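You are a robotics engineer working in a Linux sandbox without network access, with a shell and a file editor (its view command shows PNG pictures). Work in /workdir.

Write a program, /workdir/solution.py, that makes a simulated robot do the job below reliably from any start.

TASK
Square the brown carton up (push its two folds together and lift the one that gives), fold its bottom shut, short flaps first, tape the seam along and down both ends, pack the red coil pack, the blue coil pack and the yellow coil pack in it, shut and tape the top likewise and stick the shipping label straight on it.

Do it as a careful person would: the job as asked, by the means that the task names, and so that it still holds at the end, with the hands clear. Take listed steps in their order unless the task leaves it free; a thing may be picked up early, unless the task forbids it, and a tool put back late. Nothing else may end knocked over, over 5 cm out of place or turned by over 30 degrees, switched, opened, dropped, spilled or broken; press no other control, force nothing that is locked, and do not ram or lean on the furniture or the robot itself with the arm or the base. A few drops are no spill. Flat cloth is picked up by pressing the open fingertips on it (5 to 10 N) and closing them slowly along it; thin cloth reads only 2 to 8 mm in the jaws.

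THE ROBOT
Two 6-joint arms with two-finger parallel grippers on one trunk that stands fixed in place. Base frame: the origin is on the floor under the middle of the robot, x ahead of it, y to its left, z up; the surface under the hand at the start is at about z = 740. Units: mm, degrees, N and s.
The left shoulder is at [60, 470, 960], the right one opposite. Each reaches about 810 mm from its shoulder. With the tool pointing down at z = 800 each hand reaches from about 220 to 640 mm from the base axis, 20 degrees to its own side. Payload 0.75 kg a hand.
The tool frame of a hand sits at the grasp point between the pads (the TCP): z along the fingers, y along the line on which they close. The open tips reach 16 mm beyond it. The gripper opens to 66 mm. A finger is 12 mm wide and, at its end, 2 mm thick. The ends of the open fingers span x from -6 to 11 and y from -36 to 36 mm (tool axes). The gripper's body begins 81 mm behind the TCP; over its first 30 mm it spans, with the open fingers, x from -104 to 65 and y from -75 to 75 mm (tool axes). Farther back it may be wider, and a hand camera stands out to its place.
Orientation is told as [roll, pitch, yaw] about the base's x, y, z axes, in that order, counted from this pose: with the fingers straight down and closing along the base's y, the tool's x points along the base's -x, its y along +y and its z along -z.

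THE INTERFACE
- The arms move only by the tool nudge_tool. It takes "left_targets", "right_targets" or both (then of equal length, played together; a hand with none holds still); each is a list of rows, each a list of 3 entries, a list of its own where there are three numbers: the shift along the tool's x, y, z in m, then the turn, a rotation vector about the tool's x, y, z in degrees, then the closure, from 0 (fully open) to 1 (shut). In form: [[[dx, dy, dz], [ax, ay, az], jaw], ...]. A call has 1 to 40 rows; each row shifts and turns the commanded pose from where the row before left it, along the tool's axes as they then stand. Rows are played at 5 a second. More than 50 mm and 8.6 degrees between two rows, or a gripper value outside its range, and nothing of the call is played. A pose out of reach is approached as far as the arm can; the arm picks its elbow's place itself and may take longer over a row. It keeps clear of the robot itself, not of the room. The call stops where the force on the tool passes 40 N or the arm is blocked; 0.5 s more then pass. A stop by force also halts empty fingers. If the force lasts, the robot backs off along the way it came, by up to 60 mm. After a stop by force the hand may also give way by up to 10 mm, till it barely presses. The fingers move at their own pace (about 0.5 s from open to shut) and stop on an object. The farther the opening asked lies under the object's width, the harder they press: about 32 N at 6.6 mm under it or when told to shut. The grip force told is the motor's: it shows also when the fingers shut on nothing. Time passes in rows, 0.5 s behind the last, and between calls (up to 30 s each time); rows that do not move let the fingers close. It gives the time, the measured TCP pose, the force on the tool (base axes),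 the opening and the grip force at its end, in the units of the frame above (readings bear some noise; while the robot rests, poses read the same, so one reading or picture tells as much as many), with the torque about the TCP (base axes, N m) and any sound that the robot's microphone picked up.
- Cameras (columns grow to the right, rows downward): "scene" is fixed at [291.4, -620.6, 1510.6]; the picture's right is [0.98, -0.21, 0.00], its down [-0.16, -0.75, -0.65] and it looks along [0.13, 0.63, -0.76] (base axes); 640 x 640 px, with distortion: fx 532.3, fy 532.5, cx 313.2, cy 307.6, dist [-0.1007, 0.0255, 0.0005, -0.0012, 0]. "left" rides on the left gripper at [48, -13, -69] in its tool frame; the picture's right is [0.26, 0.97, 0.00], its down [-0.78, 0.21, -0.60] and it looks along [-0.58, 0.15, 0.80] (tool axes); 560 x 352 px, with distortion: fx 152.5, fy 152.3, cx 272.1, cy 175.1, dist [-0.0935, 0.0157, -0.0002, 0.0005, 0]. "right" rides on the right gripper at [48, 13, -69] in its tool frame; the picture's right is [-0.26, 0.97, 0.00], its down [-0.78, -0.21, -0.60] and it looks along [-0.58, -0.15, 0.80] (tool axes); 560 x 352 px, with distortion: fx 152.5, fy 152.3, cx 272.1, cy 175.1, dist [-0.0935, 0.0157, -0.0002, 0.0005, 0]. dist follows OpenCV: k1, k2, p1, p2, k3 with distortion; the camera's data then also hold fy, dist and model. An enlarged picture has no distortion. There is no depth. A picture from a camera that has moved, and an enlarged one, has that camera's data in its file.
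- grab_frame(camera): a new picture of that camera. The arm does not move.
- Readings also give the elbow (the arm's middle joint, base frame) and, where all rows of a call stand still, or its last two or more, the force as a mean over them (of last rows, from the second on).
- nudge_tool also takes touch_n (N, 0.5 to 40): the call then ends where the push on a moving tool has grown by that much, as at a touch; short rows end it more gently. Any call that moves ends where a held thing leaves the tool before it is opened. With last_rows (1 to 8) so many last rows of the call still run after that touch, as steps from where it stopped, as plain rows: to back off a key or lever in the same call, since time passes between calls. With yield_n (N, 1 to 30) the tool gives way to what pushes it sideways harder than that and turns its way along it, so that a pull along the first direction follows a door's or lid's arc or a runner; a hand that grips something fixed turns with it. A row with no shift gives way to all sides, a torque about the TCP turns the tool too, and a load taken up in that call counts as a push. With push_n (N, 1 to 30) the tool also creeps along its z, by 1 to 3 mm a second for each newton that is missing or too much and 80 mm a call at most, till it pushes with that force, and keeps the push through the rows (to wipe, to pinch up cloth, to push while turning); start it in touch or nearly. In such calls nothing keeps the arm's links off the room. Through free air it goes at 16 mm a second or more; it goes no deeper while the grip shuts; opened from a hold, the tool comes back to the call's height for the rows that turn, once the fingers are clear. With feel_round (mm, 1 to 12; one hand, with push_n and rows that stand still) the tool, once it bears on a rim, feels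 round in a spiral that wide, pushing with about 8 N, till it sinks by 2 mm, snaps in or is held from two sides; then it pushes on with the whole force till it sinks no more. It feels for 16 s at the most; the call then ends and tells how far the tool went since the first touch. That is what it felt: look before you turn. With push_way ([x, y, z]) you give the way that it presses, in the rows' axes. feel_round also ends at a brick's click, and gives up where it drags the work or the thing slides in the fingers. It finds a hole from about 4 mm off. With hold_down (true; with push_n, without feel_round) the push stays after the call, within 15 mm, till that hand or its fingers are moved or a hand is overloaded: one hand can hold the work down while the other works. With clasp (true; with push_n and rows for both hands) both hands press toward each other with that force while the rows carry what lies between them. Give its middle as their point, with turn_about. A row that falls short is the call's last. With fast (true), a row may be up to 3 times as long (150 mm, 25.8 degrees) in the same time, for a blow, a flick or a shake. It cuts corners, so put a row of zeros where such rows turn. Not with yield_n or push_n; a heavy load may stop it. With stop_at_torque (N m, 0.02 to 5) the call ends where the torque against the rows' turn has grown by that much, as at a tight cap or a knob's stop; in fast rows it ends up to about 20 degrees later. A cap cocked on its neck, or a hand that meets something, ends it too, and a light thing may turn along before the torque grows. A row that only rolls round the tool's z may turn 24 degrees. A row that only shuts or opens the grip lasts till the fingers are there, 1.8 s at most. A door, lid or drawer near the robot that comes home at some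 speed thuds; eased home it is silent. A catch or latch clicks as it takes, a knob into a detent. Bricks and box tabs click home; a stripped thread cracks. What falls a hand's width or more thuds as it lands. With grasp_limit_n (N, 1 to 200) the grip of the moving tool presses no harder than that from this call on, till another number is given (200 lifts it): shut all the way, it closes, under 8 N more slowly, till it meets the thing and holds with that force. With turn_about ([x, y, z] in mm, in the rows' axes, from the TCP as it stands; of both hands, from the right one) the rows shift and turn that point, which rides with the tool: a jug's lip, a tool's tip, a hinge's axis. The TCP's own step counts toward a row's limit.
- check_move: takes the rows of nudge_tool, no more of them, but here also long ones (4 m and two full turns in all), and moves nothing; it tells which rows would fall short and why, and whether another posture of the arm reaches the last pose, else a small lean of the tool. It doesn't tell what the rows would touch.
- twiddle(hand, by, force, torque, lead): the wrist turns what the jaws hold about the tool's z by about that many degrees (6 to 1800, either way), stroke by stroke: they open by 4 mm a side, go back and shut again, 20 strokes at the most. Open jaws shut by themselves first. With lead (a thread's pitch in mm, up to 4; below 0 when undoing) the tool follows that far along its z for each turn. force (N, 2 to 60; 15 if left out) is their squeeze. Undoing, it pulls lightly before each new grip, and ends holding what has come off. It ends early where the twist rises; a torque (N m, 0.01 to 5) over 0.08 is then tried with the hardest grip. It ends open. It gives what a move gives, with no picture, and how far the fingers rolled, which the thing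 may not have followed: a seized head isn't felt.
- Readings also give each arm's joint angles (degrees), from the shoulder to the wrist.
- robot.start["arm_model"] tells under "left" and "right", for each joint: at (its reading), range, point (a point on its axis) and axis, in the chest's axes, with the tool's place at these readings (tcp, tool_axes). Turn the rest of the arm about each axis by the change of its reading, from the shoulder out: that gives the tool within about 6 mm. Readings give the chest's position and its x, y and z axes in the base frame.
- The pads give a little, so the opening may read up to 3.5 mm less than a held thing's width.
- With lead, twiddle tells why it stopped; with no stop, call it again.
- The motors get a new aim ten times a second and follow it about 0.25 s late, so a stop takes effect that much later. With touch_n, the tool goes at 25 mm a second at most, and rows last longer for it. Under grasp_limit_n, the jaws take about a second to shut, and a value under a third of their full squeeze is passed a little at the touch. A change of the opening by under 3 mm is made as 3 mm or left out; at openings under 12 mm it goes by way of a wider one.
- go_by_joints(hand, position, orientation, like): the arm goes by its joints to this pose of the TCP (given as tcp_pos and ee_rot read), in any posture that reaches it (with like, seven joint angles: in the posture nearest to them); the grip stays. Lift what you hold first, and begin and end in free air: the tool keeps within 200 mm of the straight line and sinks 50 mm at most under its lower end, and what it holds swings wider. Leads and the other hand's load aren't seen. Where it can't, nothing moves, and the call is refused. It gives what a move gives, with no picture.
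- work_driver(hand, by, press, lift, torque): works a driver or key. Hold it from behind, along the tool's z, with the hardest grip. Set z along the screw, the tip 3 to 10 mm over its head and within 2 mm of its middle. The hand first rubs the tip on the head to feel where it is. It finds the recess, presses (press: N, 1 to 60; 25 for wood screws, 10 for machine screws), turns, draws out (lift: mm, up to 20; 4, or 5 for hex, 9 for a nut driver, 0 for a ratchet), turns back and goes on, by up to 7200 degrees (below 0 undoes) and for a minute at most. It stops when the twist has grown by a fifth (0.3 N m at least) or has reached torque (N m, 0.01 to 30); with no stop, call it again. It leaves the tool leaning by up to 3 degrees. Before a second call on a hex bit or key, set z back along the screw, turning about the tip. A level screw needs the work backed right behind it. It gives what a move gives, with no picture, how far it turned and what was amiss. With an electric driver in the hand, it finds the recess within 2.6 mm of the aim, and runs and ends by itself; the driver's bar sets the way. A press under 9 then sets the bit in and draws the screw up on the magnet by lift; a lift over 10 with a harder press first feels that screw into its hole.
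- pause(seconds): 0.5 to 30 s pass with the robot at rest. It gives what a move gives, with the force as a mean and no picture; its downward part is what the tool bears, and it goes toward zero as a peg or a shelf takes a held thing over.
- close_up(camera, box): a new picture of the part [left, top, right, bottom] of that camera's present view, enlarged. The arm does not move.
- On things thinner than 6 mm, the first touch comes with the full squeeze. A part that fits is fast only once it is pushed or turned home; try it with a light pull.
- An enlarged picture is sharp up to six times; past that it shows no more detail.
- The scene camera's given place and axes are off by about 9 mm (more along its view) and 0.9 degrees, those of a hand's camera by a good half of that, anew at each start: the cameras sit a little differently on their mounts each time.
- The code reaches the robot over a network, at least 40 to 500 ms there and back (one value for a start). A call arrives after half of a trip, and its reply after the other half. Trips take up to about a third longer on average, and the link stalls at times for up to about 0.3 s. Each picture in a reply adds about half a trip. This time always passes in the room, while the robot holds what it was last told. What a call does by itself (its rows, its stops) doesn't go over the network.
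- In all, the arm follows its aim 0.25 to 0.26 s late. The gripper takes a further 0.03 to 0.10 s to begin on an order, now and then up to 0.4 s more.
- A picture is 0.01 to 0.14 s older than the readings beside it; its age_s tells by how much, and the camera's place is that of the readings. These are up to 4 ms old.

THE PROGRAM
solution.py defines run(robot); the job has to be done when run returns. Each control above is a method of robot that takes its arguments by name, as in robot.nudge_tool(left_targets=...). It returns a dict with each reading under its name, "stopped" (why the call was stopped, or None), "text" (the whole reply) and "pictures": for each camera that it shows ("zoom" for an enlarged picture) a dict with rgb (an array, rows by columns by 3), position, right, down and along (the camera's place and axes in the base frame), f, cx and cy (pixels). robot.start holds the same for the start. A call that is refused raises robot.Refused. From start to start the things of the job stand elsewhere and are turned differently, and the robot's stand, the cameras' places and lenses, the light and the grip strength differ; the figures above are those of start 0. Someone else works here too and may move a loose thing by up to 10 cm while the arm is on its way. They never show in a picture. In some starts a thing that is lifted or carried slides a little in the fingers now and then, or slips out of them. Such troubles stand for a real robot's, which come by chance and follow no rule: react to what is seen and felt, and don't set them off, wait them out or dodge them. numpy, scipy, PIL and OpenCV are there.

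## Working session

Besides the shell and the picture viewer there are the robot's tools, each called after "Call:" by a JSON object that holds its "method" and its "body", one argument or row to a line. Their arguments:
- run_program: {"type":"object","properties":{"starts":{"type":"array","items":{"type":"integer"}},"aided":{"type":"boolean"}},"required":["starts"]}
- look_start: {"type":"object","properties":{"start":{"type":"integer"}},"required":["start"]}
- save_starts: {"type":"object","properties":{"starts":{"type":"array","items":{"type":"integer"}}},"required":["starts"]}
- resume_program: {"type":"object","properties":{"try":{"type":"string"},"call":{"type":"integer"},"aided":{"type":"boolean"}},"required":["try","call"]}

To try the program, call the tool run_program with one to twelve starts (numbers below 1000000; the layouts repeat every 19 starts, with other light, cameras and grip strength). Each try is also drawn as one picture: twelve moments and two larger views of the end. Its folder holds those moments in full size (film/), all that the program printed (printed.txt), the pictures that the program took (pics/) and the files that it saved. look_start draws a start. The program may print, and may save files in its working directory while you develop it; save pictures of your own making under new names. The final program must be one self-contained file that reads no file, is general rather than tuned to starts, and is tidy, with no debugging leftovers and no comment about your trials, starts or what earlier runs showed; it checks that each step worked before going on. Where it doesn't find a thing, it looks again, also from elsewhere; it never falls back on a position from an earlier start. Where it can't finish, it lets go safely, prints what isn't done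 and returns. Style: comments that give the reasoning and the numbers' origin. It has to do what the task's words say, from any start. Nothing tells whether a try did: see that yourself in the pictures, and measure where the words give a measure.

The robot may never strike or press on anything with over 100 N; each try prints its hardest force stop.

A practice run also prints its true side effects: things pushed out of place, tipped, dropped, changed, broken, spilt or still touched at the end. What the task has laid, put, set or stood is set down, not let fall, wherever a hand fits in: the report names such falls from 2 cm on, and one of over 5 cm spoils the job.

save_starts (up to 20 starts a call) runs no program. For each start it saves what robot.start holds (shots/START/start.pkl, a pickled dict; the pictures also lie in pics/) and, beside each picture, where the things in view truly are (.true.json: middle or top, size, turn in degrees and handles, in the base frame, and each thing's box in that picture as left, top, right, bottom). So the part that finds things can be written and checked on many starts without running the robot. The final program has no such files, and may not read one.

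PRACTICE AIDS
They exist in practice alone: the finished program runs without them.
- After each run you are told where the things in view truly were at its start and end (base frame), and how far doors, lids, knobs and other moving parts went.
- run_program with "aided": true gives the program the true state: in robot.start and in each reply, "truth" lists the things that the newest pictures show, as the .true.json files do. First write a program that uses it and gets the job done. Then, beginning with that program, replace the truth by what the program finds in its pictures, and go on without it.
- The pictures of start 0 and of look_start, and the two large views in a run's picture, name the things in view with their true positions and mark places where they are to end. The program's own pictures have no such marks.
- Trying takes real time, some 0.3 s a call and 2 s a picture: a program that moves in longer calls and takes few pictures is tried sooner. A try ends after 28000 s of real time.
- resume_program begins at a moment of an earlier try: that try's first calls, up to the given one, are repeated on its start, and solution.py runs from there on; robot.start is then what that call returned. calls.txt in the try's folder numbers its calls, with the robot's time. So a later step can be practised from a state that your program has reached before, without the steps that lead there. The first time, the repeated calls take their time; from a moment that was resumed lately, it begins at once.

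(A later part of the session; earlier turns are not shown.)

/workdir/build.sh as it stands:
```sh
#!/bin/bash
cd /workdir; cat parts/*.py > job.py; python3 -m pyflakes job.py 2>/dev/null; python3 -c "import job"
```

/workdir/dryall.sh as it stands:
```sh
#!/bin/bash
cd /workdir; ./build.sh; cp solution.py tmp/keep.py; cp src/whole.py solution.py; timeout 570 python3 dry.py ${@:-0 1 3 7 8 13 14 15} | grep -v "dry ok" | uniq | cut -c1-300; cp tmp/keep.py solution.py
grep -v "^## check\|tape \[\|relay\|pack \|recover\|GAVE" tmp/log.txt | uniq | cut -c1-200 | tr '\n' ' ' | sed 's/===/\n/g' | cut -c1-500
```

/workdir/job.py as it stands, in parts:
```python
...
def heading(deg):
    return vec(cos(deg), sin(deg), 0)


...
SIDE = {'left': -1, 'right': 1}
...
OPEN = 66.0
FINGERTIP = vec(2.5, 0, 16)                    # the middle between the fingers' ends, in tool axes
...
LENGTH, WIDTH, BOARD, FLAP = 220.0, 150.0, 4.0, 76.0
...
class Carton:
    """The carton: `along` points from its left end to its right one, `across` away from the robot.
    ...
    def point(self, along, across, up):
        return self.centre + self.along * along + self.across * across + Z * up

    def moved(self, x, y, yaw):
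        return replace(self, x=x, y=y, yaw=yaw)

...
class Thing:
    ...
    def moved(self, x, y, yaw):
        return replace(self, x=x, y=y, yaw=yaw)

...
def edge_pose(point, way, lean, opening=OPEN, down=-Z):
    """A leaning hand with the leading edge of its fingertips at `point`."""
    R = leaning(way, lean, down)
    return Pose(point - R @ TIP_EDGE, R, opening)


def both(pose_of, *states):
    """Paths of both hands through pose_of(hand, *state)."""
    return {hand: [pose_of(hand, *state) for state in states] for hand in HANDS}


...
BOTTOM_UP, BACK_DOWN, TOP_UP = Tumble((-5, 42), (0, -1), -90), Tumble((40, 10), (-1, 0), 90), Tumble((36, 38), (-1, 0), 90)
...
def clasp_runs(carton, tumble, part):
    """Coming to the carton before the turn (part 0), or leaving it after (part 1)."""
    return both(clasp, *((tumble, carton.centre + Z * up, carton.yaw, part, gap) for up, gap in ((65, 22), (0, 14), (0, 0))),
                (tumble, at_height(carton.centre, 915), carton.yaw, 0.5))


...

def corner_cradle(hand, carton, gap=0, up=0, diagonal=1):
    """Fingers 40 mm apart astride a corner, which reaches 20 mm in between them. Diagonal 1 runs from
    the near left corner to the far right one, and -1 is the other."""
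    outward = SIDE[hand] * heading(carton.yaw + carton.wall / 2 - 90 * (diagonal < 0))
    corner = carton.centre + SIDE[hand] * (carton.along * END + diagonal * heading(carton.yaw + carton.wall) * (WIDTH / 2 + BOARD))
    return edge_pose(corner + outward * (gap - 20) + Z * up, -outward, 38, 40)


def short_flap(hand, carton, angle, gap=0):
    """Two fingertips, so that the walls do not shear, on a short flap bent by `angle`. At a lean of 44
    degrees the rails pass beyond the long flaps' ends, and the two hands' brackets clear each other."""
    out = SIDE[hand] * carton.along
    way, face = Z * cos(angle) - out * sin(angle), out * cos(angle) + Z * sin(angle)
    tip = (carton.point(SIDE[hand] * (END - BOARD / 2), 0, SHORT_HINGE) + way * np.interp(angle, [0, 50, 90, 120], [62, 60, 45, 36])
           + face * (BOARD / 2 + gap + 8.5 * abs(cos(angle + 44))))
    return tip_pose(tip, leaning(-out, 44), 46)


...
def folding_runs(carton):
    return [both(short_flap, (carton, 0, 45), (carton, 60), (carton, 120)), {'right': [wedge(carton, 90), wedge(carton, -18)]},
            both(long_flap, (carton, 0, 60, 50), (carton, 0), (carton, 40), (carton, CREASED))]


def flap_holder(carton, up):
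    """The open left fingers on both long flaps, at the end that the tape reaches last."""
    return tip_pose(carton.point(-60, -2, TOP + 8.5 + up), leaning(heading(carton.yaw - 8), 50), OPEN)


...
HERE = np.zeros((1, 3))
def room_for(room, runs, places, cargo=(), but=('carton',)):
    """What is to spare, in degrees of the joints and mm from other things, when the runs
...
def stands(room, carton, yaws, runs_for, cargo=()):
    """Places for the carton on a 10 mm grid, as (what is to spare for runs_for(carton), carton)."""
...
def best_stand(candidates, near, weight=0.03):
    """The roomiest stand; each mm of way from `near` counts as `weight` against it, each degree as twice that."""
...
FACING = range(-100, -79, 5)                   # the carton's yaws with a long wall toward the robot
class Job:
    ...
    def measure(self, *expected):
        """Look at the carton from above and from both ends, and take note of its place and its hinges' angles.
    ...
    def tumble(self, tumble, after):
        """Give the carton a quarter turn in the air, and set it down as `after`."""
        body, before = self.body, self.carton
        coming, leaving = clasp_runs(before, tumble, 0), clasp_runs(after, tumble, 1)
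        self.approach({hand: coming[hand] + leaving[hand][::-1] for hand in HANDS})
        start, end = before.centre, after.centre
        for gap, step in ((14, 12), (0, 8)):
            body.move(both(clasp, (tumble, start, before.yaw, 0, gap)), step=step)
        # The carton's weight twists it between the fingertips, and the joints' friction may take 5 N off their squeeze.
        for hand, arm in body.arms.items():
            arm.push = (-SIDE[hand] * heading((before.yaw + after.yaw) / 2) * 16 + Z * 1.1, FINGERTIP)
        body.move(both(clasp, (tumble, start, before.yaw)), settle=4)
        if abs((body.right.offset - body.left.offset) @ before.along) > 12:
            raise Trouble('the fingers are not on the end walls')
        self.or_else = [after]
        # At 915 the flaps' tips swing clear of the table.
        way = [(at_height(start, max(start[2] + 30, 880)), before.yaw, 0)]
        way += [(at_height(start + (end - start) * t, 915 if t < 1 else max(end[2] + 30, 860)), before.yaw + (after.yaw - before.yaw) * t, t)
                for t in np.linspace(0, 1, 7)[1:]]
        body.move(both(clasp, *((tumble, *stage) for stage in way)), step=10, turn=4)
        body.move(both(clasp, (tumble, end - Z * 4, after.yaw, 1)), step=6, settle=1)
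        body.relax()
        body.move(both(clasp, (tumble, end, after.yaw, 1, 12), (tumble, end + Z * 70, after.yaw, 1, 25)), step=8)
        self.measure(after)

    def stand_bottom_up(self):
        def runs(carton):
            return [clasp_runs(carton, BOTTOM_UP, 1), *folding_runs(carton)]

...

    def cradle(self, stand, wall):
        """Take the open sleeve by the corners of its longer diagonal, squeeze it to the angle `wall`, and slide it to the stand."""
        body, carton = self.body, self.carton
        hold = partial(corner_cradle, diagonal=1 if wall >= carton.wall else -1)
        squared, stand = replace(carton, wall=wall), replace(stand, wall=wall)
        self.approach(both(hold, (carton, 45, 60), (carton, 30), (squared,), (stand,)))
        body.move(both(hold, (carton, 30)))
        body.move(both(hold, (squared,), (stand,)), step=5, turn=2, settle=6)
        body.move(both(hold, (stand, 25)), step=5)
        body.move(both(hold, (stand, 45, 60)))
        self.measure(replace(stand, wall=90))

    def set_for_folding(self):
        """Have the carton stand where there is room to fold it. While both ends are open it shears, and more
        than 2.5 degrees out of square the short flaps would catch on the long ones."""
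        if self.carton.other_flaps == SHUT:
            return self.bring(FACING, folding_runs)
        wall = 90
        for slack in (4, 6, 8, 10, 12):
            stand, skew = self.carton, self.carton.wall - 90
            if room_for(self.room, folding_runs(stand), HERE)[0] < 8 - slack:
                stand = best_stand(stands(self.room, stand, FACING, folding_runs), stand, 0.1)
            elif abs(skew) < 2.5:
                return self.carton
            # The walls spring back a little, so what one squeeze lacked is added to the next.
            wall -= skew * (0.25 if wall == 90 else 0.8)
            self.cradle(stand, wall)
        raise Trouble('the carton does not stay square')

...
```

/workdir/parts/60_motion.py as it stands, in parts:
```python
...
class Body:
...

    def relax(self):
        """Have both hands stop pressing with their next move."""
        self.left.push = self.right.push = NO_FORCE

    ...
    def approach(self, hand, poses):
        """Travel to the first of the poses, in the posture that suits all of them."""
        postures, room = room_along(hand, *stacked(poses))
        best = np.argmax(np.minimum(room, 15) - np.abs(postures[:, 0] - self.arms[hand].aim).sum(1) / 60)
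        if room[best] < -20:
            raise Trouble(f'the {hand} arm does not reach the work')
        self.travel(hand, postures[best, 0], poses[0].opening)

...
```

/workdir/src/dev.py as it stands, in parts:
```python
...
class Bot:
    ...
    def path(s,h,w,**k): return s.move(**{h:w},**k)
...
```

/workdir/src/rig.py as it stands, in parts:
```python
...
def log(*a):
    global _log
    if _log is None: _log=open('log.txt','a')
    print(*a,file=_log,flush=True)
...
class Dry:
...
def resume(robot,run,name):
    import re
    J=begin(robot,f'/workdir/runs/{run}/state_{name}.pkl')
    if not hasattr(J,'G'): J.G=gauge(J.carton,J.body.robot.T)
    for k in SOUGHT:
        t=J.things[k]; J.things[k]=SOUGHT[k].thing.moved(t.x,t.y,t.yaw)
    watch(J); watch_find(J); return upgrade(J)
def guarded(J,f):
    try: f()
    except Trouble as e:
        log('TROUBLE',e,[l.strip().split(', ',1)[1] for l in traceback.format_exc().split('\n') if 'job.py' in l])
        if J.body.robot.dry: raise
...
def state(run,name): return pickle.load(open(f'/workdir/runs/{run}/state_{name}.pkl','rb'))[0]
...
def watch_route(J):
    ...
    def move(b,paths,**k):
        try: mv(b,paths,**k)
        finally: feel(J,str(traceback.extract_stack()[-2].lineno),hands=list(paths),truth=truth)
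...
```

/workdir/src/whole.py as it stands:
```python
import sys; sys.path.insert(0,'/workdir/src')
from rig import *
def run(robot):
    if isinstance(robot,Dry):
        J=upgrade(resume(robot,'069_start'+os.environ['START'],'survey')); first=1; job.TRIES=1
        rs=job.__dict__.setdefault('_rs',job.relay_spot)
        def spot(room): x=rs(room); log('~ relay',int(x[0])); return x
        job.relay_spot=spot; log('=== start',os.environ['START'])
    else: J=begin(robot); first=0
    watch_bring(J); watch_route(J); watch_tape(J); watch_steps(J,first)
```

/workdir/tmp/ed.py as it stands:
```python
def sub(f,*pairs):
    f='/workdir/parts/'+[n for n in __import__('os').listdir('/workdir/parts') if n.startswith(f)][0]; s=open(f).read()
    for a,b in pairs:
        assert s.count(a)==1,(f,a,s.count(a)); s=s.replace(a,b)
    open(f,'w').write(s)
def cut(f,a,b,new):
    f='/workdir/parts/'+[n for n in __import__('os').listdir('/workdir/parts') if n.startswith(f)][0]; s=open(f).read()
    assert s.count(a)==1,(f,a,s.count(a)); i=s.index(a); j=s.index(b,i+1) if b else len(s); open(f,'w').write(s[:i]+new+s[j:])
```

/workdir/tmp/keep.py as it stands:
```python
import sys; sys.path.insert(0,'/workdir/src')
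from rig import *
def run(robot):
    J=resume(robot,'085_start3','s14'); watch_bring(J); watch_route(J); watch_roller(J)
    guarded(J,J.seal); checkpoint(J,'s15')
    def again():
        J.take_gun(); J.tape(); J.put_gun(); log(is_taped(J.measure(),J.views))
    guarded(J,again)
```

```bash
cd /workdir && python3 - <<'E'
import sys; sys.path.insert(0,'tmp')
from ed import *
sub('80',('''(carton, 45, 60), (carton, 30), (squared,), (stand,)))''','''(carton, 35, 45), (carton, 30), (squared,), (stand,), (stand, 35, 45)))'''),
('''        body.move(both(hold, (stand, 25)), step=5)
        body.move(both(hold, (stand, 45, 60)))''','''        body.move(both(hold, (stand, 25)), step=5)
        body.move(both(hold, (stand, 35, 45)))'''),
('''                stand = best_stand(stands(self.room, stand, FACING, folding_runs), stand, 0.1)''',
'''                stand = best_stand(stands(self.room, stand, FACING, sleeve_runs), stand, 0.1)'''),
('''            return [clasp_runs(carton, BOTTOM_UP, 1), *folding_runs(carton)]''','''            return [clasp_runs(carton, BOTTOM_UP, 1), *sleeve_runs(carton)]'''))
sub('70',('''def flap_holder(''','''def sleeve_runs(carton):
    return [*folding_runs(carton), both(corner_cradle, (carton,))]


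def flap_holder('''))
E
./build.sh; cat > tmp/cr.py <<'E'
import sys; sys.path.insert(0,'/workdir/src')
from rig import *
J=state('093_start3','s4')
for d in (1,-1):
  for yaw in (-90,-80):
    print(d,yaw)
    for x in range(340,481,35):
        print(x,[int(room_for(J.room,[both(partial(corner_cradle,diagonal=d),(c,35,45),(c,))],HERE)[0]) for y in (-220,-180,-140,-100,-60,-20) for c in [Carton(x,y,yaw,lying=False)]],[int(room_for(J.room,folding_runs(c),HERE)[0]) for y in (-220,-180,-140,-100,-60,-20) for c in [Carton(x,y,yaw,lying=False)]] if d>0 else '')
E
python3 tmp/cr.py
```

```text
1 -90
340 [22, 22, 21, 17, 14, 11] [-90, 2, 6, 10, 14, -3]
375 [22, 22, 20, 16, 12, 8] [-90, 5, 8, 12, 5, -30]
410 [19, 17, 14, 10, 3, -8] [-90, -90, 10, 9, -10, -30]
445 [0, -1, -7, -17, -30, -30] [-90, -90, -6, -5, -30, -30]
480 [-30, -30, -30, -30, -30, -30] [-90, -90, -30, -30, -30, -30]
1 -80
340 [22, 22, 22, 20, 13, 3] [3, -90, -90, -90, -90, -2]
375 [17, 14, 10, 3, -7, -30] [1, -90, -90, -90, 5, -27]
410 [-2, -6, -16, -30, -30, -30] [-3, -4, 0, 3, -9, -30]
445 [-30, -30, -30, -30, -30, -30] [-90, -90, 0, -4, -30, -30]
480 [-30, -30, -30, -30, -30, -30] [-90, -90, -90, -30, -30, -30]
-1 -90
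340 [-30, -30, -30, -7, 5, 8] 
375 [-30, -30, -30, -30, -14, 2] 
410 [-30, -30, -30, -30, -30, -30] 
445 [-30, -30, -30, -30, -30, -30] 
480 [-30, -30, -30, -30, -30, -30] 
-1 -80
340 [-30, -8, 7, 2, -1, -1] 
375 [-30, -30, -8, 5, 2, 0] 
410 [-30, -30, -30, -15, 3, 4] 
445 [-30, -30, -30, -30, -30, -8] 
480 [-30, -30, -30, -30, -30, -30] 
```

```bash
cd /workdir && python3 - <<'E'
import sys; sys.path.insert(0,'tmp')
from ed import *
cut('70','def corner_cradle(','def short_flap(','''def sleeve_clasp(hand, carton, gap=0, up=0):
    """The fingers' ends side by side on an end wall of the standing carton, so that they set that wall's direction."""
    outward = SIDE[hand] * heading(carton.yaw + carton.wall - 90)
    return edge_pose(carton.point(SIDE[hand] * LENGTH / 2, 0, 20 + up) + outward * (BOARD + gap), -outward, 83, OPEN)


''')
sub('70',('both(corner_cradle, (carton,))]','both(sleeve_clasp, (carton, 22, 50), (carton,))]'))
cut('80','    def cradle(self','    def set_for_folding','''    def true_up(self, stand, wall):
        """Clasp the open sleeve, shear it to the angle `wall`, and carry it to the stand."""
        body, carton, stand = self.body, self.carton, replace(stand, wall=wall)
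        self.approach(both(sleeve_clasp, (carton, 22, 50), (carton,), (stand,), (stand, 22, 50)))
        body.move(both(sleeve_clasp, (carton, 14)), step=12)
        body.move(both(sleeve_clasp, (carton,)), step=8)
        body.press_together(carton.yaw, 14)
        body.move(both(sleeve_clasp, (carton,)), settle=4)
        body.move(both(sleeve_clasp, (carton, 0, 8), (stand, 0, 8), (stand, 0, -3)), step=6, turn=2, settle=3)
        body.relax()
        body.move(both(sleeve_clasp, (stand, 12), (stand, 22, 50)), step=8)
        self.measure(replace(stand, wall=90))

''')
sub('80',('self.cradle(stand, wall)','self.true_up(stand, wall)'),
('''        for hand, arm in body.arms.items():
            arm.push = (-SIDE[hand] * heading((before.yaw + after.yaw) / 2) * 16 + Z * 1.1, FINGERTIP)
''','''        body.press_together((before.yaw + after.yaw) / 2, 16, 1.1)
'''),
('''            for hand, arm in body.arms.items():
                arm.push = (-SIDE[hand] * heading((before.yaw + after.yaw) / 2) * 6, FINGERTIP)
''','''            body.press_together((before.yaw + after.yaw) / 2, 6)
'''))
sub('60',('''    def relax(self):''','''    def press_together(self, bearing, force, lift=0):
        """Have the hands press toward each other along a bearing, and upward, from their next move on."""
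        for hand, arm in self.arms.items():
            arm.push = (-SIDE[hand] * heading(bearing) * force + Z * lift, FINGERTIP)

    def relax(self):'''))
E
sed -i 's/def press_together(self, bearing,/def press_together(self, yaw,/; s/each other along a bearing, and upward/each other along a carton at this yaw, and upward/; s/-SIDE\[hand\] \* heading(bearing) \* force/-SIDE[hand] * heading(yaw) * force/' parts/60_motion.py; ./build.sh
sed -i 's/partial(corner_cradle,diagonal=d),(c,35,45)/sleeve_clasp,(c,22,50)/; s/for d in (1,-1)/for d in (0,)/' tmp/cr.py; python3 tmp/cr.py
cat > solution.py <<'E'
import sys; sys.path.insert(0,'/workdir/src')
from rig import *
def run(robot):
    J=resume(robot,'093_start3','s4'); watch_route(J)
    def go():
        c=J.carton
        J.true_up(c.moved(c.x+30,c.y-50,c.yaw+8),90)
        J.true_up(J.carton,97)
        log('set'); J.set_for_folding(); log('done')
        J.true_up(c.moved(c.x-30,c.y+50,c.yaw-8),90)
        J.true_up(J.carton,78)
        log('set'); J.set_for_folding()
    guarded(J,go)
E
```

```text
0 -90
340 [12, 15, 19, 22, 22, 22] 
375 [17, 16, 19, 22, 22, 22] 
410 [18, 21, 21, 22, 22, 22] 
445 [14, 18, 22, 22, 22, 22] 
480 [8, 13, 17, 21, 0, -4] 
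0 -80
340 [18, 18, 19, 20, 21, 22] 
375 [22, 22, 22, 22, 22, 22] 
410 [22, 22, 22, 22, 22, 22] 
445 [19, 22, 22, 22, 22, 22] 
480 [-7, 15, 22, 21, 20, 19] 
```

Call:
{"method": "resume_program", "body": {
  "try": "093_start3",
  "call": 215,
  "aided": true
}}

```text
start 3: the program ran to its end; ended at 754 s after 108 calls; force stops 0; side effects: none; picture: runs/098_start3/film.png
truly, at the start (base frame, mm): red coil pack middle [395.0, 283.0, 766.0], turned -102.0 degrees; brown carton inside top [404.0, -73.0, 818.0], turned -113.0 degrees; blue coil pack middle [375.0, 197.0, 766.0], turned -104.0 degrees; yellow coil pack middle [354.0, 112.0, 766.0], turned -101.0 degrees; shipping label middle [590.0, -368.0, 815.0], turned -100.0 degrees; grey pack tray middle [375.0, 197.0, 747.0], turned -103.0 degrees; brown carton back bottom flap middle [305.0, -194.0, 751.0], turned to 0.0 degrees (shut 90.0, open 0.0); brown carton right bottom flap middle [295.0, -228.0, 744.0], turned to -0.0 degrees (shut 90.0, open 0.0); brown carton back wall middle [387.0, -229.0, 751.0], turned to 178.0 degrees (shut 90.0, open 0.0); brown carton left bottom flap middle [381.0, -25.0, 748.0], turned to 0.0 degrees (shut 90.0, open 0.0); brown carton right wall middle [374.0, -261.0, 744.0], turned to 2.0 degrees (shut 90.0, open 0.0); brown carton front bottom flap middle [363.0, -56.0, 742.0], turned to 0.0 degrees (shut 90.0, open 0.0); brown carton back top flap middle [469.0, -263.0, 751.0], turned to 0.0 degrees (shut 90.0, open 0.0); brown carton left wall middle [459.0, -58.0, 748.0], turned to 2.0 degrees (shut 90.0, open 0.0); brown carton right top flap middle [452.0, -294.0, 744.0], turned to -0.0 degrees (shut 90.0, open 0.0); brown carton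 front top flap middle [527.0, -125.0, 742.0], turned to 0.0 degrees (shut 90.0, open 0.0)
truly, at the end (base frame, mm): brown carton middle [295.0, -93.0, 866.0], turned -95.0 degrees; red coil pack middle [395.0, 283.0, 766.0], turned -102.0 degrees; brown carton inside top [371.0, -99.0, 911.0], turned -95.0 degrees; blue coil pack middle [375.0, 197.0, 766.0], turned -104.0 degrees; yellow coil pack middle [354.0, 112.0, 766.0], turned -101.0 degrees; shipping label middle [590.0, -368.0, 815.0], turned -100.0 degrees; brown carton left bottom flap middle [380.0, 11.0, 951.0], turned to 0.3 degrees (shut 90.0, open 0.0); brown carton right bottom flap middle [362.0, -212.0, 951.0], turned to -0.0 degrees (shut 90.0, open 0.0); brown carton front bottom flap middle [295.0, -93.0, 955.0], turned to 0.6 degrees (shut 90.0, open 0.0); brown carton left wall middle [380.0, 11.0, 866.0], turned to 89.1 degrees (shut 90.0, open 0.0); brown carton back bottom flap middle [448.0, -108.0, 955.0], turned to 0.0 degrees (shut 90.0, open 0.0); brown carton right wall middle [362.0, -212.0, 866.0], turned to 89.1 degrees (shut 90.0, open 0.0); brown carton left top flap middle [380.0, 11.0, 782.0], turned to 0.3 degrees (shut 90.0, open 0.0); grey pack tray middle [375.0, 197.0, 747.0], turned -103.0 degrees; brown carton back wall middle [448.0, -108.0, 866.0], turned to 90.9 degrees (shut 90.0, open 0.0); brown carton right top flap middle [362.0, -212.0, 782.0], turned to -0.0 degrees (shut 90.0, open 0.0)
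truly, parts that move: brown carton back bottom flap turns from 90 (shut) to 0 (open) degrees: 0 at the start, 0 to 0 on the way, 0 at the end; brown carton right bottom flap turns from 90 (shut) to 0 (open) degrees: -0 at the start, -0 to -0 on the way, -0 at the end; brown carton back wall turns from 90 (shut) to 0 (open) degrees: 178 at the start, 82 to 178 on the way, 90.9 at the end; brown carton left bottom flap turns from 90 (shut) to 0 (open) degrees: 0 at the start, 0 to 0.3 on the way, 0.3 at the end; brown carton right wall turns from 90 (shut) to 0 (open) degrees: 2 at the start, 2 to 98 on the way, 89.1 at the end; brown carton front bottom flap turns from 90 (shut) to 0 (open) degrees: 0 at the start, 0 to 0.7 on the way, 0.6 at the end; brown carton back top flap turns from 90 (shut) to 0 (open) degrees: 0 at the start, 0 to 2.1 on the way, 1.4 at the end; brown carton left wall turns from 90 (shut) to 0 (open) degrees: 2 at the start, 2 to 98.1 on the way, 89.1 at the end
```

```bash
cd /workdir && sed 's/F\[0 0 0\]//g; s/  */ /g; s/ [lrbF]b.* lw/ lw/' runs/098*/log.txt | cut -c1-200
```

```text
[226] force [32. 18.] ['true_up1876', 'move1016']
[235] seen (427.4,-197.9) -79.0 w87 f[ 3 -1 1 1] 0.99 d [-4. -1.] true [ 429. -198.7 866. ] -79.4 lw88
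[245] force [32. 19.] ['true_up1875', 'move1016']
[255] seen (425.5,-195.6) -77.0 w96 f[ 2 -1 0 2] 0.96 d [-2. 2.] true [ 425.9 -196.2 866. ] -77.8 lw95
set
[265] force [35. 25.] ['set_for_folding1895', 'true_up1875']
[273] seen (386.0,-105.2) -98.8 w92 f[ 0 -2 0 1] 0.95 d [-4. 5.] true [ 387.9 -106.4 866. ] -98.7 lw92
done
[291] seen (370.0,-96.4) -96.5 w88 f[ 3 -2 1 0] 0.97 d [-1. 0.] true [372.3 -98. 866. ] -95.8 lw88
[307] seen (369.2,-96.6) -97.0 w79 f[-1 -2 0 0] 0.95 d [-1. -0.] true [371.3 -98. 866. ] -96.8 lw79
set
[323] seen (369.3,-96.2) -94.7 w89 f[ 2 -2 2 0] 0.98 d [0. 0.] true [371.3 -97.5 866. ] -94.3 lw89
```

```bash
cd /workdir && python3 - <<'E'
import sys; sys.path.insert(0,'tmp')
from ed import *
sub('80',('/ 2, 16, 1.1)','/ 2, 14, 1.1)'),('body.press_together(carton.yaw, 14)','body.press_together(carton.yaw, 11, 1.1)'))
E
./dryall.sh 0 3 14 && cp src/whole.py solution.py
```

```text
 start 0 ~ tapi 362,-184,-35 11 ~ <lam 345,-163,-85 22 ~ fold  12 ~ tapi 374,-229,-45 10 ~ labe 341,-75,-80 11 
 start 3 ~ tapi 363,-173,-35 7 ~ <lam 379,-184,-80 19 ~ fold  11 ~ tapi 388,-186,-40 10 ~ labe 393,-140,-80 22 
 start 14 ~ tapi 398,-196,-40 4 ~ <lam 404,-193,-80 16 ~ fold 403,-161,-90 11 ~ fold  11 ~ tapi 426,-190,-40 14 ~ labe  15 
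```

Call:
{"method": "run_program", "body": {
  "starts": [0,3,102,213,310,427],
  "aided": true
}}

```text
start 0: the program ran to its end; ended at 1758 s after 734 calls; force stops 0; side effects: none; picture: runs/099_start0/film.png
truly, at the start (base frame, mm): brown carton middle [365.0, -100.0, 742.0], turned -88.0 degrees; red coil pack middle [360.0, 329.0, 766.0], turned -102.0 degrees; brown carton inside top [320.0, -102.0, 819.0], turned -88.0 degrees; blue coil pack middle [339.0, 244.0, 766.0], turned -105.0 degrees; yellow coil pack middle [318.0, 158.0, 766.0], turned -102.0 degrees; shipping label middle [567.0, -227.0, 815.0], turned -78.0 degrees; grey pack tray middle [339.0, 244.0, 747.0], turned -104.0 degrees; brown carton left wall middle [363.0, -65.0, 749.0], turned to 2.0 degrees (shut 90.0, open 0.0); brown carton left bottom flap middle [279.0, -68.0, 749.0], turned to 0.0 degrees (shut 90.0, open 0.0); brown carton front bottom flap middle [276.0, -103.0, 742.0], turned to 0.0 degrees (shut 90.0, open 0.0); brown carton left top flap middle [448.0, -61.0, 749.0], turned to 0.0 degrees (shut 90.0, open 0.0); brown carton back wall middle [370.0, -249.0, 751.0], turned to 178.0 degrees (shut 90.0, open 0.0); brown carton front top flap middle [454.0, -96.0, 742.0], turned to 0.0 degrees (shut 90.0, open 0.0); brown carton back bottom flap middle [282.0, -253.0, 751.0], turned to 0.0 degrees (shut 90.0, open 0.0); brown carton back top flap middle [459.0, -246.0, 751.0], turned to 0.0 degrees (shut 90.0, open 0.0); brown carton right wall middle [372.0, -285.0, 744.0], turned to 2.0 degrees (shut 90.0, open 0.0)
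truly, at the end (base frame, mm): brown carton middle [415.0, -67.0, 792.0], turned -78.0 degrees; shipping label middle [302.0, -88.0, 845.0], turned 12.0 degrees; brown carton right top flap middle [355.0, -156.0, 839.0], turned to 89.9 degrees (shut 90.0, open 0.0); brown carton right wall middle [363.0, -193.0, 792.0], turned to 89.8 degrees (shut 90.0, open 0.0); blue work shirt middle [576.0, 338.0, 784.0], its own corners (two of the hem, then the upper outer ends) [[483.0, 330.0, 743.0], [586.0, 355.0, 742.0], [495.0, 214.0, 752.0], [508.0, 397.0, 741.0]], the middle of its top edge [684.0, 306.0, 745.0], 12% lying open; brown carton back top flap middle [302.0, -92.0, 843.0], turned to 90.1 degrees (shut 90.0, open 0.0); brown carton front top flap middle [377.0, -75.0, 843.0], turned to 90.2 degrees (shut 90.0, open 0.0); grey pack tray middle [339.0, 244.0, 747.0], turned -104.0 degrees; red tape gun middle [365.0, -512.0, 769.0], turned -104.0 degrees; label feeder middle [592.0, -222.0, 777.0], turned -78.0 degrees; brown carton back wall middle [265.0, -100.0, 792.0], turned to 90.2 degrees (shut 90.0, open 0.0); brown carton left top flap middle [324.0, -12.0, 839.0], turned to 89.9 degrees (shut 90.0, open 0.0); grey work shirt middle [588.0, -571.0, 786.0], its own corners (two of the hem, then the upper outer ends) [[683.0, -613.0, 742.0], [654.0, -595.0, 741.0], [685.0, -532.0, 770.0], [683.0, -544.0, 744.0]], the middle of its top edge [530.0, -549.0, 820.0], 12% lying open; brown carton left wall middle [316.0, 26.0, 792.0], turned to 89.8 degrees (shut 90.0, open 0.0)
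truly, parts that move: brown carton left wall turns from 90 (shut) to 0 (open) degrees: 2 at the start, 2 to 135 on the way, 89.8 at the end; brown carton left bottom flap turns from 90 (shut) to 0 (open) degrees: 0 at the start, 0 to 127.1 on the way, 89.7 at the end; brown carton front bottom flap turns from 90 (shut) to 0 (open) degrees: 0 at the start, -1.3 to 90.4 on the way, 90 at the end; brown carton left top flap turns from 90 (shut) to 0 (open) degrees: 0 at the start, -0.3 to 126.9 on the way, 89.9 at the end; brown carton back wall turns from 90 (shut) to 0 (open) degrees: 178 at the start, 45 to 178 on the way, 90.2 at the end; brown carton front top flap turns from 90 (shut) to 0 (open) degrees: 0 at the start, -0.8 to 90.3 on the way, 90.2 at the end; brown carton back bottom flap turns from 90 (shut) to 0 (open) degrees: 0 at the start, 0 to 90.3 on the way, 90 at the end; brown carton back top flap turns from 90 (shut) to 0 (open) degrees: 0 at the start, -1.4 to 90.3 on the way, 90.1 at the end
pack the yellow pack: stopped in row 1 (left hand): the held thing left the tool; the commanded pose is now the measured one

start 3: the program ran to its end; ended at 1646 s after 734 calls; force stops 0; side effects: none; picture: runs/099_start3/film.png
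truly, at the start (base frame, mm): red coil pack middle [395.0, 283.0, 766.0], turned -102.0 degrees; brown carton inside top [404.0, -73.0, 818.0], turned -113.0 degrees; blue coil pack middle [375.0, 197.0, 766.0], turned -104.0 degrees; yellow coil pack middle [354.0, 112.0, 766.0], turned -101.0 degrees; shipping label middle [590.0, -368.0, 815.0], turned -100.0 degrees; grey pack tray middle [375.0, 197.0, 747.0], turned -103.0 degrees; brown carton back bottom flap middle [305.0, -194.0, 751.0], turned to 0.0 degrees (shut 90.0, open 0.0); brown carton right bottom flap middle [295.0, -228.0, 744.0], turned to -0.0 degrees (shut 90.0, open 0.0); brown carton back wall middle [387.0, -229.0, 751.0], turned to 178.0 degrees (shut 90.0, open 0.0); brown carton left bottom flap middle [381.0, -25.0, 748.0], turned to 0.0 degrees (shut 90.0, open 0.0); brown carton right wall middle [374.0, -261.0, 744.0], turned to 2.0 degrees (shut 90.0, open 0.0); brown carton front bottom flap middle [363.0, -56.0, 742.0], turned to 0.0 degrees (shut 90.0, open 0.0); brown carton back top flap middle [469.0, -263.0, 751.0], turned to 0.0 degrees (shut 90.0, open 0.0); brown carton left wall middle [459.0, -58.0, 748.0], turned to 2.0 degrees (shut 90.0, open 0.0); brown carton right top flap middle [452.0, -294.0, 744.0], turned to -0.0 degrees (shut 90.0, open 0.0); brown carton front top flap middle [527.0, -125.0, 742.0], turned to 0.0 degrees (shut 90.0, open 0.0)
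truly, at the end (base frame, mm): brown carton middle [479.0, -136.0, 792.0], turned -81.0 degrees; shipping label middle [371.0, -155.0, 845.0], turned 7.0 degrees; brown carton right top flap middle [414.0, -220.0, 839.0], turned to 89.9 degrees (shut 90.0, open 0.0); brown carton right wall middle [420.0, -258.0, 792.0], turned to 89.7 degrees (shut 90.0, open 0.0); brown carton back top flap middle [365.0, -153.0, 843.0], turned to 90.1 degrees (shut 90.0, open 0.0); brown carton front top flap middle [442.0, -141.0, 843.0], turned to 90.2 degrees (shut 90.0, open 0.0); brown carton back wall middle [328.0, -159.0, 792.0], turned to 90.3 degrees (shut 90.0, open 0.0); brown carton left top flap middle [393.0, -74.0, 839.0], turned to 89.9 degrees (shut 90.0, open 0.0); label feeder middle [616.0, -372.0, 777.0], turned -100.0 degrees; brown carton left wall middle [387.0, -37.0, 792.0], turned to 89.7 degrees (shut 90.0, open 0.0); grey pack tray middle [375.0, 197.0, 747.0], turned -103.0 degrees; red tape gun middle [371.0, -537.0, 769.0], turned -107.0 degrees; blue work shirt middle [626.0, 288.0, 784.0], its own corners (two of the hem, then the upper outer ends) [[533.0, 280.0, 743.0], [636.0, 305.0, 742.0], [545.0, 164.0, 752.0], [558.0, 347.0, 741.0]], the middle of its top edge [734.0, 256.0, 745.0], 12% lying open
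truly, parts that move: brown carton back bottom flap turns from 90 (shut) to 0 (open) degrees: 0 at the start, 0 to 90.3 on the way, 89.9 at the end; brown carton right bottom flap turns from 90 (shut) to 0 (open) degrees: -0 at the start, -0 to 125.8 on the way, 89.7 at the end; brown carton back wall turns from 90 (shut) to 0 (open) degrees: 178 at the start, 45 to 178 on the way, 90.3 at the end; brown carton left bottom flap turns from 90 (shut) to 0 (open) degrees: 0 at the start, 0 to 126.7 on the way, 89.7 at the end; brown carton right wall turns from 90 (shut) to 0 (open) degrees: 2 at the start, 2 to 135 on the way, 89.7 at the end; brown carton front bottom flap turns from 90 (shut) to 0 (open) degrees: 0 at the start, -1.5 to 90.4 on the way, 90 at the end; brown carton back top flap turns from 90 (shut) to 0 (open) degrees: 0 at the start, -1.9 to 90.3 on the way, 90.1 at the end; brown carton left wall turns from 90 (shut) to 0 (open) degrees: 2 at the start, 2 to 135 on the way, 89.7 at the end
press it down: refused: the controller broke the call off; the robot may have moved
press it down: refused: the controller broke the call off; the robot may have moved
press it down: refused: the controller broke the call off; the robot may have moved
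press it down: refused: the controller broke the call off; the robot may have moved
press it down: refused: the controller broke the call off; the robot may have moved

start 102: the program ran to its end; ended at 1993 s after 844 calls; force stops 2, the hardest at 40 N; side effects: none; picture: runs/099_start102/film.png
truly, at the start (base frame, mm): red coil pack middle [399.0, 278.0, 766.0], turned -89.0 degrees; brown carton inside top [374.0, -125.0, 818.0], turned -90.0 degrees; blue coil pack middle [399.0, 190.0, 766.0], turned -91.0 degrees; yellow coil pack middle [399.0, 102.0, 766.0], turned -88.0 degrees; shipping label middle [633.0, -335.0, 815.0], turned -90.0 degrees; grey pack tray middle [399.0, 190.0, 747.0], turned -90.0 degrees; brown carton left bottom flap middle [334.0, -90.0, 748.0], turned to 0.0 degrees (shut 90.0, open 0.0); brown carton front bottom flap middle [330.0, -125.0, 742.0], turned to 0.0 degrees (shut 90.0, open 0.0); brown carton left wall middle [419.0, -90.0, 748.0], turned to 2.0 degrees (shut 90.0, open 0.0); brown carton back bottom flap middle [330.0, -275.0, 751.0], turned to 0.0 degrees (shut 90.0, open 0.0); brown carton right bottom flap middle [334.0, -310.0, 744.0], turned to -0.0 degrees (shut 90.0, open 0.0); brown carton back wall middle [419.0, -275.0, 751.0], turned to 178.0 degrees (shut 90.0, open 0.0); brown carton left top flap middle [504.0, -90.0, 748.0], turned to 0.0 degrees (shut 90.0, open 0.0); brown carton front top flap middle [508.0, -125.0, 742.0], turned to 0.0 degrees (shut 90.0, open 0.0); brown carton right wall middle [419.0, -310.0, 744.0], turned to 2.0 degrees (shut 90.0, open 0.0); blue work shirt middle [626.0, 288.0, 784.0], its own corners (two of the hem, then the upper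 outer ends) [[533.0, 280.0, 743.0], [636.0, 305.0, 742.0], [545.0, 164.0, 752.0], [558.0, 347.0, 741.0]], the middle of its top edge [734.0, 256.0, 745.0], 12% lying open
truly, at the end (base frame, mm): brown carton middle [453.0, -108.0, 792.0], turned -50.0 degrees; shipping label middle [370.0, -181.0, 845.0], turned 40.0 degrees; brown carton right top flap middle [442.0, -214.0, 839.0], turned to 89.9 degrees (shut 90.0, open 0.0); brown carton back top flap middle [366.0, -183.0, 843.0], turned to 90.2 degrees (shut 90.0, open 0.0); brown carton right wall middle [467.0, -243.0, 792.0], turned to 89.7 degrees (shut 90.0, open 0.0); brown carton front top flap middle [424.0, -132.0, 843.0], turned to 90.2 degrees (shut 90.0, open 0.0); brown carton back wall middle [336.0, -207.0, 792.0], turned to 90.3 degrees (shut 90.0, open 0.0); brown carton left top flap middle [347.0, -101.0, 839.0], turned to 89.9 degrees (shut 90.0, open 0.0); grey pack tray middle [399.0, 190.0, 747.0], turned -90.0 degrees; blue work shirt middle [626.0, 288.0, 784.0], its own corners (two of the hem, then the upper outer ends) [[533.0, 280.0, 743.0], [636.0, 305.0, 742.0], [545.0, 164.0, 752.0], [558.0, 347.0, 741.0]], the middle of its top edge [734.0, 256.0, 745.0], 12% lying open; red tape gun middle [402.0, -553.0, 769.0], turned -89.0 degrees; brown carton left wall middle [323.0, -72.0, 792.0], turned to 89.7 degrees (shut 90.0, open 0.0); label feeder middle [659.0, -335.0, 777.0], turned -90.0 degrees
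truly, parts that move: brown carton left bottom flap turns from 90 (shut) to 0 (open) degrees: 0 at the start, 0 to 126.7 on the way, 89.7 at the end; brown carton front bottom flap turns from 90 (shut) to 0 (open) degrees: 0 at the start, -1.3 to 90.3 on the way, 90 at the end; brown carton left wall turns from 90 (shut) to 0 (open) degrees: 2 at the start, 2 to 135 on the way, 89.7 at the end; brown carton back bottom flap turns from 90 (shut) to 0 (open) degrees: 0 at the start, -0.4 to 90.3 on the way, 90 at the end; brown carton right bottom flap turns from 90 (shut) to 0 (open) degrees: -0 at the start, -0 to 126.2 on the way, 89.7 at the end; brown carton back wall turns from 90 (shut) to 0 (open) degrees: 178 at the start, 45 to 178 on the way, 90.3 at the end; brown carton left top flap turns from 90 (shut) to 0 (open) degrees: 0 at the start, -1.1 to 126.4 on the way, 89.9 at the end; brown carton front top flap turns from 90 (shut) to 0 (open) degrees: 0 at the start, -1.2 to 90.3 on the way, 90.2 at the end
lay it on its side: stopped in row 9 (left hand): the force on the tool passed its limit at 40 N (the readings are from after the stop); the commanded pose is now the measured one
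stand it upright: stopped in row 13 (left hand): the force on the tool passed its limit at 40 N (the readings are from after the stop); the commanded pose is now the measured one
pack the red pack: stopped in row 5 (left hand): the held thing left the tool; the commanded pose is now the measured one
pack the red pack: stopped in row 4 (left hand): the held thing left the tool; the commanded pose is now the measured one

start 213: the program ran to its end; ended at 851 s after 341 calls; force stops 1, the hardest at 52 N; side effects: order gun is still touched; picture: runs/099_start213/film.png
truly, at the start (base frame, mm): brown carton middle [319.0, -75.0, 742.0], turned -90.0 degrees; red coil pack middle [311.0, 320.0, 766.0], turned -86.0 degrees; brown carton inside top [274.0, -75.0, 818.0], turned -90.0 degrees; blue coil pack middle [314.0, 232.0, 766.0], turned -89.0 degrees; yellow coil pack middle [317.0, 144.0, 766.0], turned -86.0 degrees; shipping label middle [533.0, -285.0, 815.0], turned -90.0 degrees; grey pack tray middle [314.0, 232.0, 747.0], turned -88.0 degrees; blue work shirt middle [526.0, 338.0, 784.0], its own corners (two of the hem, then the upper outer ends) [[433.0, 330.0, 743.0], [536.0, 355.0, 742.0], [445.0, 214.0, 752.0], [458.0, 397.0, 741.0]], the middle of its top edge [634.0, 306.0, 745.0], 12% lying open; brown carton left wall middle [319.0, -40.0, 748.0], turned to 2.0 degrees (shut 90.0, open 0.0); brown carton left bottom flap middle [234.0, -40.0, 748.0], turned to 0.0 degrees (shut 90.0, open 0.0); brown carton front bottom flap middle [230.0, -75.0, 742.0], turned to 0.0 degrees (shut 90.0, open 0.0); brown carton left top flap middle [404.0, -40.0, 748.0], turned to 0.0 degrees (shut 90.0, open 0.0); brown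 carton back wall middle [319.0, -225.0, 751.0], turned to 178.0 degrees (shut 90.0, open 0.0); brown carton front top flap middle [408.0, -75.0, 742.0], turned to 0.0 degrees (shut 90.0, open 0.0); brown carton back bottom flap middle [230.0, -225.0, 751.0], turned to 0.0 degrees (shut 90.0, open 0.0); brown carton back top flap middle [408.0, -225.0, 751.0], turned to 0.0 degrees (shut 90.0, open 0.0)
truly, at the end (base frame, mm): brown carton middle [291.0, -286.0, 866.0], turned -45.0 degrees; red coil pack middle [311.0, 320.0, 766.0], turned -86.0 degrees; brown carton inside top [345.0, -232.0, 911.0], turned -45.0 degrees; yellow coil pack middle [317.0, 144.0, 766.0], turned -86.0 degrees; shipping label middle [533.0, -285.0, 815.0], turned -90.0 degrees; red tape gun middle [352.0, -629.0, 1010.0], turned -61.0 degrees; blue work shirt middle [526.0, 338.0, 784.0], its own corners (two of the hem, then the upper outer ends) [[433.0, 330.0, 743.0], [536.0, 355.0, 742.0], [445.0, 214.0, 752.0], [458.0, 397.0, 741.0]], the middle of its top edge [634.0, 306.0, 745.0], 12% lying open; grey pack tray middle [314.0, 232.0, 747.0], turned -88.0 degrees; grey work shirt middle [538.0, -571.0, 786.0], its own corners (two of the hem, then the upper outer ends) [[633.0, -613.0, 742.0], [604.0, -595.0, 741.0], [635.0, -532.0, 770.0], [633.0, -544.0, 744.0]], the middle of its top edge [480.0, -549.0, 820.0], 12% lying open; brown carton right bottom flap middle [397.0, -284.0, 913.0], turned to 90.0 degrees (shut 90.0, open 0.0); brown carton right wall middle [424.0, -310.0, 866.0], turned to 89.9 degrees (shut 90.0, open 0.0); brown carton front bottom flap middle [318.0, -259.0, 917.0], turned to 90.2 degrees (shut 90.0, open 0.0); brown carton right top flap middle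 [424.0, -310.0, 782.0], turned to 0.0 degrees (shut 90.0, open 0.0); brown carton back bottom flap middle [372.0, -204.0, 917.0], turned to 90.3 degrees (shut 90.0, open 0.0)
truly, parts that move: brown carton left wall turns from 90 (shut) to 0 (open) degrees: 2 at the start, 2 to 135 on the way, 89.9 at the end; brown carton left bottom flap turns from 90 (shut) to 0 (open) degrees: 0 at the start, 0 to 127 on the way, 90 at the end; brown carton front bottom flap turns from 90 (shut) to 0 (open) degrees: 0 at the start, -1.3 to 90.4 on the way, 90.2 at the end; brown carton left top flap turns from 90 (shut) to 0 (open) degrees: 0 at the start, 0 to 0 on the way, -0 at the end; brown carton back wall turns from 90 (shut) to 0 (open) degrees: 178 at the start, 45 to 178 on the way, 90.1 at the end; brown carton front top flap turns from 90 (shut) to 0 (open) degrees: 0 at the start, -0.4 to 2 on the way, 0.7 at the end; brown carton back bottom flap turns from 90 (shut) to 0 (open) degrees: 0 at the start, -0.1 to 90.3 on the way, 90.3 at the end; brown carton back top flap turns from 90 (shut) to 0 (open) degrees: 0 at the start, -0.5 to 1.7 on the way, -0.1 at the end
tape the bottom: stopped in row 11 (right hand): the force on the tool passed its limit at 52 N (the readings are from after the stop); the commanded pose is now the measured one
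tape the bottom: no clear way for the right arm
tape the bottom: no clear way for the right arm
tape the bottom: no clear way for the right arm
tape the bottom: no clear way for the right arm

start 310: the program ran to its end; ended at 1622 s after 731 calls; force stops 2, the hardest at 40 N; side effects: none; picture: runs/099_start310/film.png
truly, at the start (base frame, mm): red coil pack middle [442.0, 303.0, 766.0], turned -91.0 degrees; brown carton inside top [377.0, -91.0, 818.0], turned -80.0 degrees; blue coil pack middle [438.0, 215.0, 766.0], turned -93.0 degrees; yellow coil pack middle [435.0, 127.0, 766.0], turned -90.0 degrees; shipping label middle [673.0, -364.0, 815.0], turned -72.0 degrees; grey pack tray middle [438.0, 215.0, 747.0], turned -92.0 degrees; brown carton left bottom flap middle [331.0, -64.0, 748.0], turned to 0.0 degrees (shut 90.0, open 0.0); brown carton left wall middle [414.0, -48.0, 748.0], turned to 2.0 degrees (shut 90.0, open 0.0); brown carton front bottom flap middle [334.0, -99.0, 742.0], turned to 0.0 degrees (shut 90.0, open 0.0); brown carton left top flap middle [498.0, -33.0, 748.0], turned to 0.0 degrees (shut 90.0, open 0.0); brown carton back bottom flap middle [361.0, -246.0, 751.0], turned to 0.0 degrees (shut 90.0, open 0.0); brown carton front top flap middle [508.0, -67.0, 742.0], turned to 0.0 degrees (shut 90.0, open 0.0); brown carton right bottom flap middle [371.0, -280.0, 744.0], turned to -0.0 degrees (shut 90.0, open 0.0); brown carton back wall middle [448.0, -230.0, 751.0], turned to 178.0 degrees (shut 90.0, open 0.0); brown carton right wall middle [454.0, -265.0, 744.0], turned to 2.0 degrees (shut 90.0, open 0.0); blue work shirt middle [676.0, 238.0, 784.0], its own corners (two of the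 hem, then the upper outer ends) [[583.0, 230.0, 743.0], [686.0, 255.0, 742.0], [595.0, 114.0, 752.0], [608.0, 297.0, 741.0]], the middle of its top edge [784.0, 206.0, 745.0], 12% lying open
truly, at the end (base frame, mm): shipping label middle [408.0, -214.0, 845.0], turned 51.0 degrees; brown carton back top flap middle [403.0, -219.0, 843.0], turned to 90.2 degrees (shut 90.0, open 0.0); brown carton right top flap middle [484.0, -236.0, 839.0], turned to 89.9 degrees (shut 90.0, open 0.0); brown carton front top flap middle [451.0, -159.0, 843.0], turned to 90.2 degrees (shut 90.0, open 0.0); brown carton back wall middle [378.0, -248.0, 792.0], turned to 90.3 degrees (shut 90.0, open 0.0); brown carton left top flap middle [370.0, -142.0, 839.0], turned to 89.9 degrees (shut 90.0, open 0.0); brown carton right wall middle [513.0, -260.0, 792.0], turned to 89.7 degrees (shut 90.0, open 0.0); grey pack tray middle [438.0, 215.0, 747.0], turned -92.0 degrees; brown carton left wall middle [341.0, -117.0, 792.0], turned to 89.7 degrees (shut 90.0, open 0.0); blue work shirt middle [676.0, 238.0, 784.0], its own corners (two of the hem, then the upper outer ends) [[583.0, 230.0, 743.0], [686.0, 255.0, 742.0], [595.0, 114.0, 752.0], [608.0, 297.0, 741.0]], the middle of its top edge [784.0, 206.0, 745.0], 12% lying open; label feeder middle [698.0, -356.0, 777.0], turned -72.0 degrees; red tape gun middle [434.0, -604.0, 769.0], turned -102.0 degrees
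truly, parts that move: brown carton left bottom flap turns from 90 (shut) to 0 (open) degrees: 0 at the start, 0 to 127.1 on the way, 89.7 at the end; brown carton left wall turns from 90 (shut) to 0 (open) degrees: 2 at the start, 2 to 135 on the way, 89.7 at the end; brown carton front bottom flap turns from 90 (shut) to 0 (open) degrees: 0 at the start, -1.3 to 90.3 on the way, 90 at the end; brown carton left top flap turns from 90 (shut) to 0 (open) degrees: 0 at the start, 0 to 127 on the way, 89.9 at the end; brown carton back bottom flap turns from 90 (shut) to 0 (open) degrees: 0 at the start, -0.7 to 90.3 on the way, 90 at the end; brown carton front top flap turns from 90 (shut) to 0 (open) degrees: 0 at the start, -1.6 to 90.3 on the way, 90.2 at the end; brown carton right bottom flap turns from 90 (shut) to 0 (open) degrees: -0 at the start, -0 to 126.4 on the way, 89.7 at the end; brown carton back wall turns from 90 (shut) to 0 (open) degrees: 178 at the start, 45 to 178 on the way, 90.3 at the end
lay it on its side: stopped in row 9 (left hand): the force on the tool passed its limit at 40 N (the readings are from after the stop); the commanded pose is now the measured one
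stand it upright: stopped in row 13 (left hand): the force on the tool passed its limit at 40 N (the readings are from after the stop); the commanded pose is now the measured one
press it down: refused: the controller broke the call off; the robot may have moved
press it down: refused: the controller broke the call off; the robot may have moved

start 427: the program ran to its end; ended at 1554 s after 688 calls; force stops 0; side effects: none; picture: runs/099_start427/film.png
truly, at the start (base frame, mm): brown carton middle [396.0, -91.0, 742.0], turned -106.0 degrees; red coil pack middle [341.0, 333.0, 766.0], turned -84.0 degrees; brown carton inside top [353.0, -79.0, 818.0], turned -106.0 degrees; blue coil pack middle [347.0, 245.0, 766.0], turned -87.0 degrees; yellow coil pack middle [354.0, 157.0, 766.0], turned -84.0 degrees; shipping label middle [561.0, -331.0, 815.0], turned -116.0 degrees; brown carton back bottom flap middle [270.0, -212.0, 751.0], turned to 0.0 degrees (shut 90.0, open 0.0); brown carton front bottom flap middle [311.0, -67.0, 742.0], turned to 0.0 degrees (shut 90.0, open 0.0); brown carton back wall middle [356.0, -236.0, 751.0], turned to 178.0 degrees (shut 90.0, open 0.0); brown carton left bottom flap middle [324.0, -35.0, 748.0], turned to 0.0 degrees (shut 90.0, open 0.0); brown carton left wall middle [406.0, -57.0, 748.0], turned to 2.0 degrees (shut 90.0, open 0.0); brown carton back top flap middle [442.0, -259.0, 751.0], turned to 0.0 degrees (shut 90.0, open 0.0); brown carton front top flap middle [482.0, -115.0, 742.0], turned to 0.0 degrees (shut 90.0, open 0.0); grey pack tray middle [347.0, 245.0, 747.0], turned -86.0 degrees; brown carton left top flap middle [488.0, -80.0, 748.0], turned to 0.0 degrees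 (shut 90.0, open 0.0); label feeder middle [584.0, -342.0, 777.0], turned -116.0 degrees
truly, at the end (base frame, mm): brown carton middle [327.0, -250.0, 866.0], turned -34.0 degrees; red coil pack middle [341.0, 333.0, 766.0], turned -84.0 degrees; brown carton inside top [370.0, -186.0, 911.0], turned -34.0 degrees; blue coil pack middle [347.0, 245.0, 766.0], turned -87.0 degrees; yellow coil pack middle [354.0, 157.0, 766.0], turned -84.0 degrees; shipping label middle [561.0, -331.0, 815.0], turned -116.0 degrees; brown carton right bottom flap middle [431.0, -228.0, 913.0], turned to 90.0 degrees (shut 90.0, open 0.0); brown carton front bottom flap middle [348.0, -218.0, 917.0], turned to 90.2 degrees (shut 90.0, open 0.0); brown carton back bottom flap middle [391.0, -154.0, 917.0], turned to 90.3 degrees (shut 90.0, open 0.0); brown carton left bottom flap middle [309.0, -145.0, 913.0], turned to 90.0 degrees (shut 90.0, open 0.0); brown carton back wall middle [413.0, -122.0, 866.0], turned to 89.9 degrees (shut 90.0, open 0.0); brown carton front top flap middle [327.0, -250.0, 778.0], turned to 0.1 degrees (shut 90.0, open 0.0); brown carton left wall middle [277.0, -123.0, 866.0], turned to 90.1 degrees (shut 90.0, open 0.0); blue work shirt middle [576.0, 338.0, 784.0], its own corners (two of the hem, then the upper outer ends) [[483.0, 330.0, 743.0], [586.0, 355.0, 742.0], [495.0, 214.0, 752.0], [508.0, 397.0, 741.0]], the middle of its top edge [684.0, 306.0, 745.0], 12% lying open; grey pack tray middle [347.0, 245.0, 747.0], turned -86.0 degrees; label feeder middle [584.0, -342.0, 777.0], turned -116.0 degrees
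truly, parts that move: brown carton back bottom flap turns from 90 (shut) to 0 (open) degrees: 0 at the start, 0 to 90.3 on the way, 90.3 at the end; brown carton front bottom flap turns from 90 (shut) to 0 (open) degrees: 0 at the start, -1.3 to 90.3 on the way, 90.2 at the end; brown carton back wall turns from 90 (shut) to 0 (open) degrees: 178 at the start, 45 to 178 on the way, 89.9 at the end; brown carton left bottom flap turns from 90 (shut) to 0 (open) degrees: 0 at the start, 0 to 127 on the way, 90 at the end; brown carton left wall turns from 90 (shut) to 0 (open) degrees: 2 at the start, 2 to 135 on the way, 90.1 at the end; brown carton back top flap turns from 90 (shut) to 0 (open) degrees: 0 at the start, -0.4 to 2.5 on the way, 0.9 at the end; brown carton front top flap turns from 90 (shut) to 0 (open) degrees: 0 at the start, -1 to 2.2 on the way, 0.1 at the end; brown carton left top flap turns from 90 (shut) to 0 (open) degrees: 0 at the start, 0 to 0.4 on the way, 0.2 at the end
tape the bottom: the tape does not cover the seam and both ends
tape the bottom: the tape does not cover the seam and both ends
tape the bottom: the tape does not cover the seam and both ends
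tape the bottom: the tape does not cover the seam and both ends
tape the bottom: the tape does not cover the seam and both ends
```

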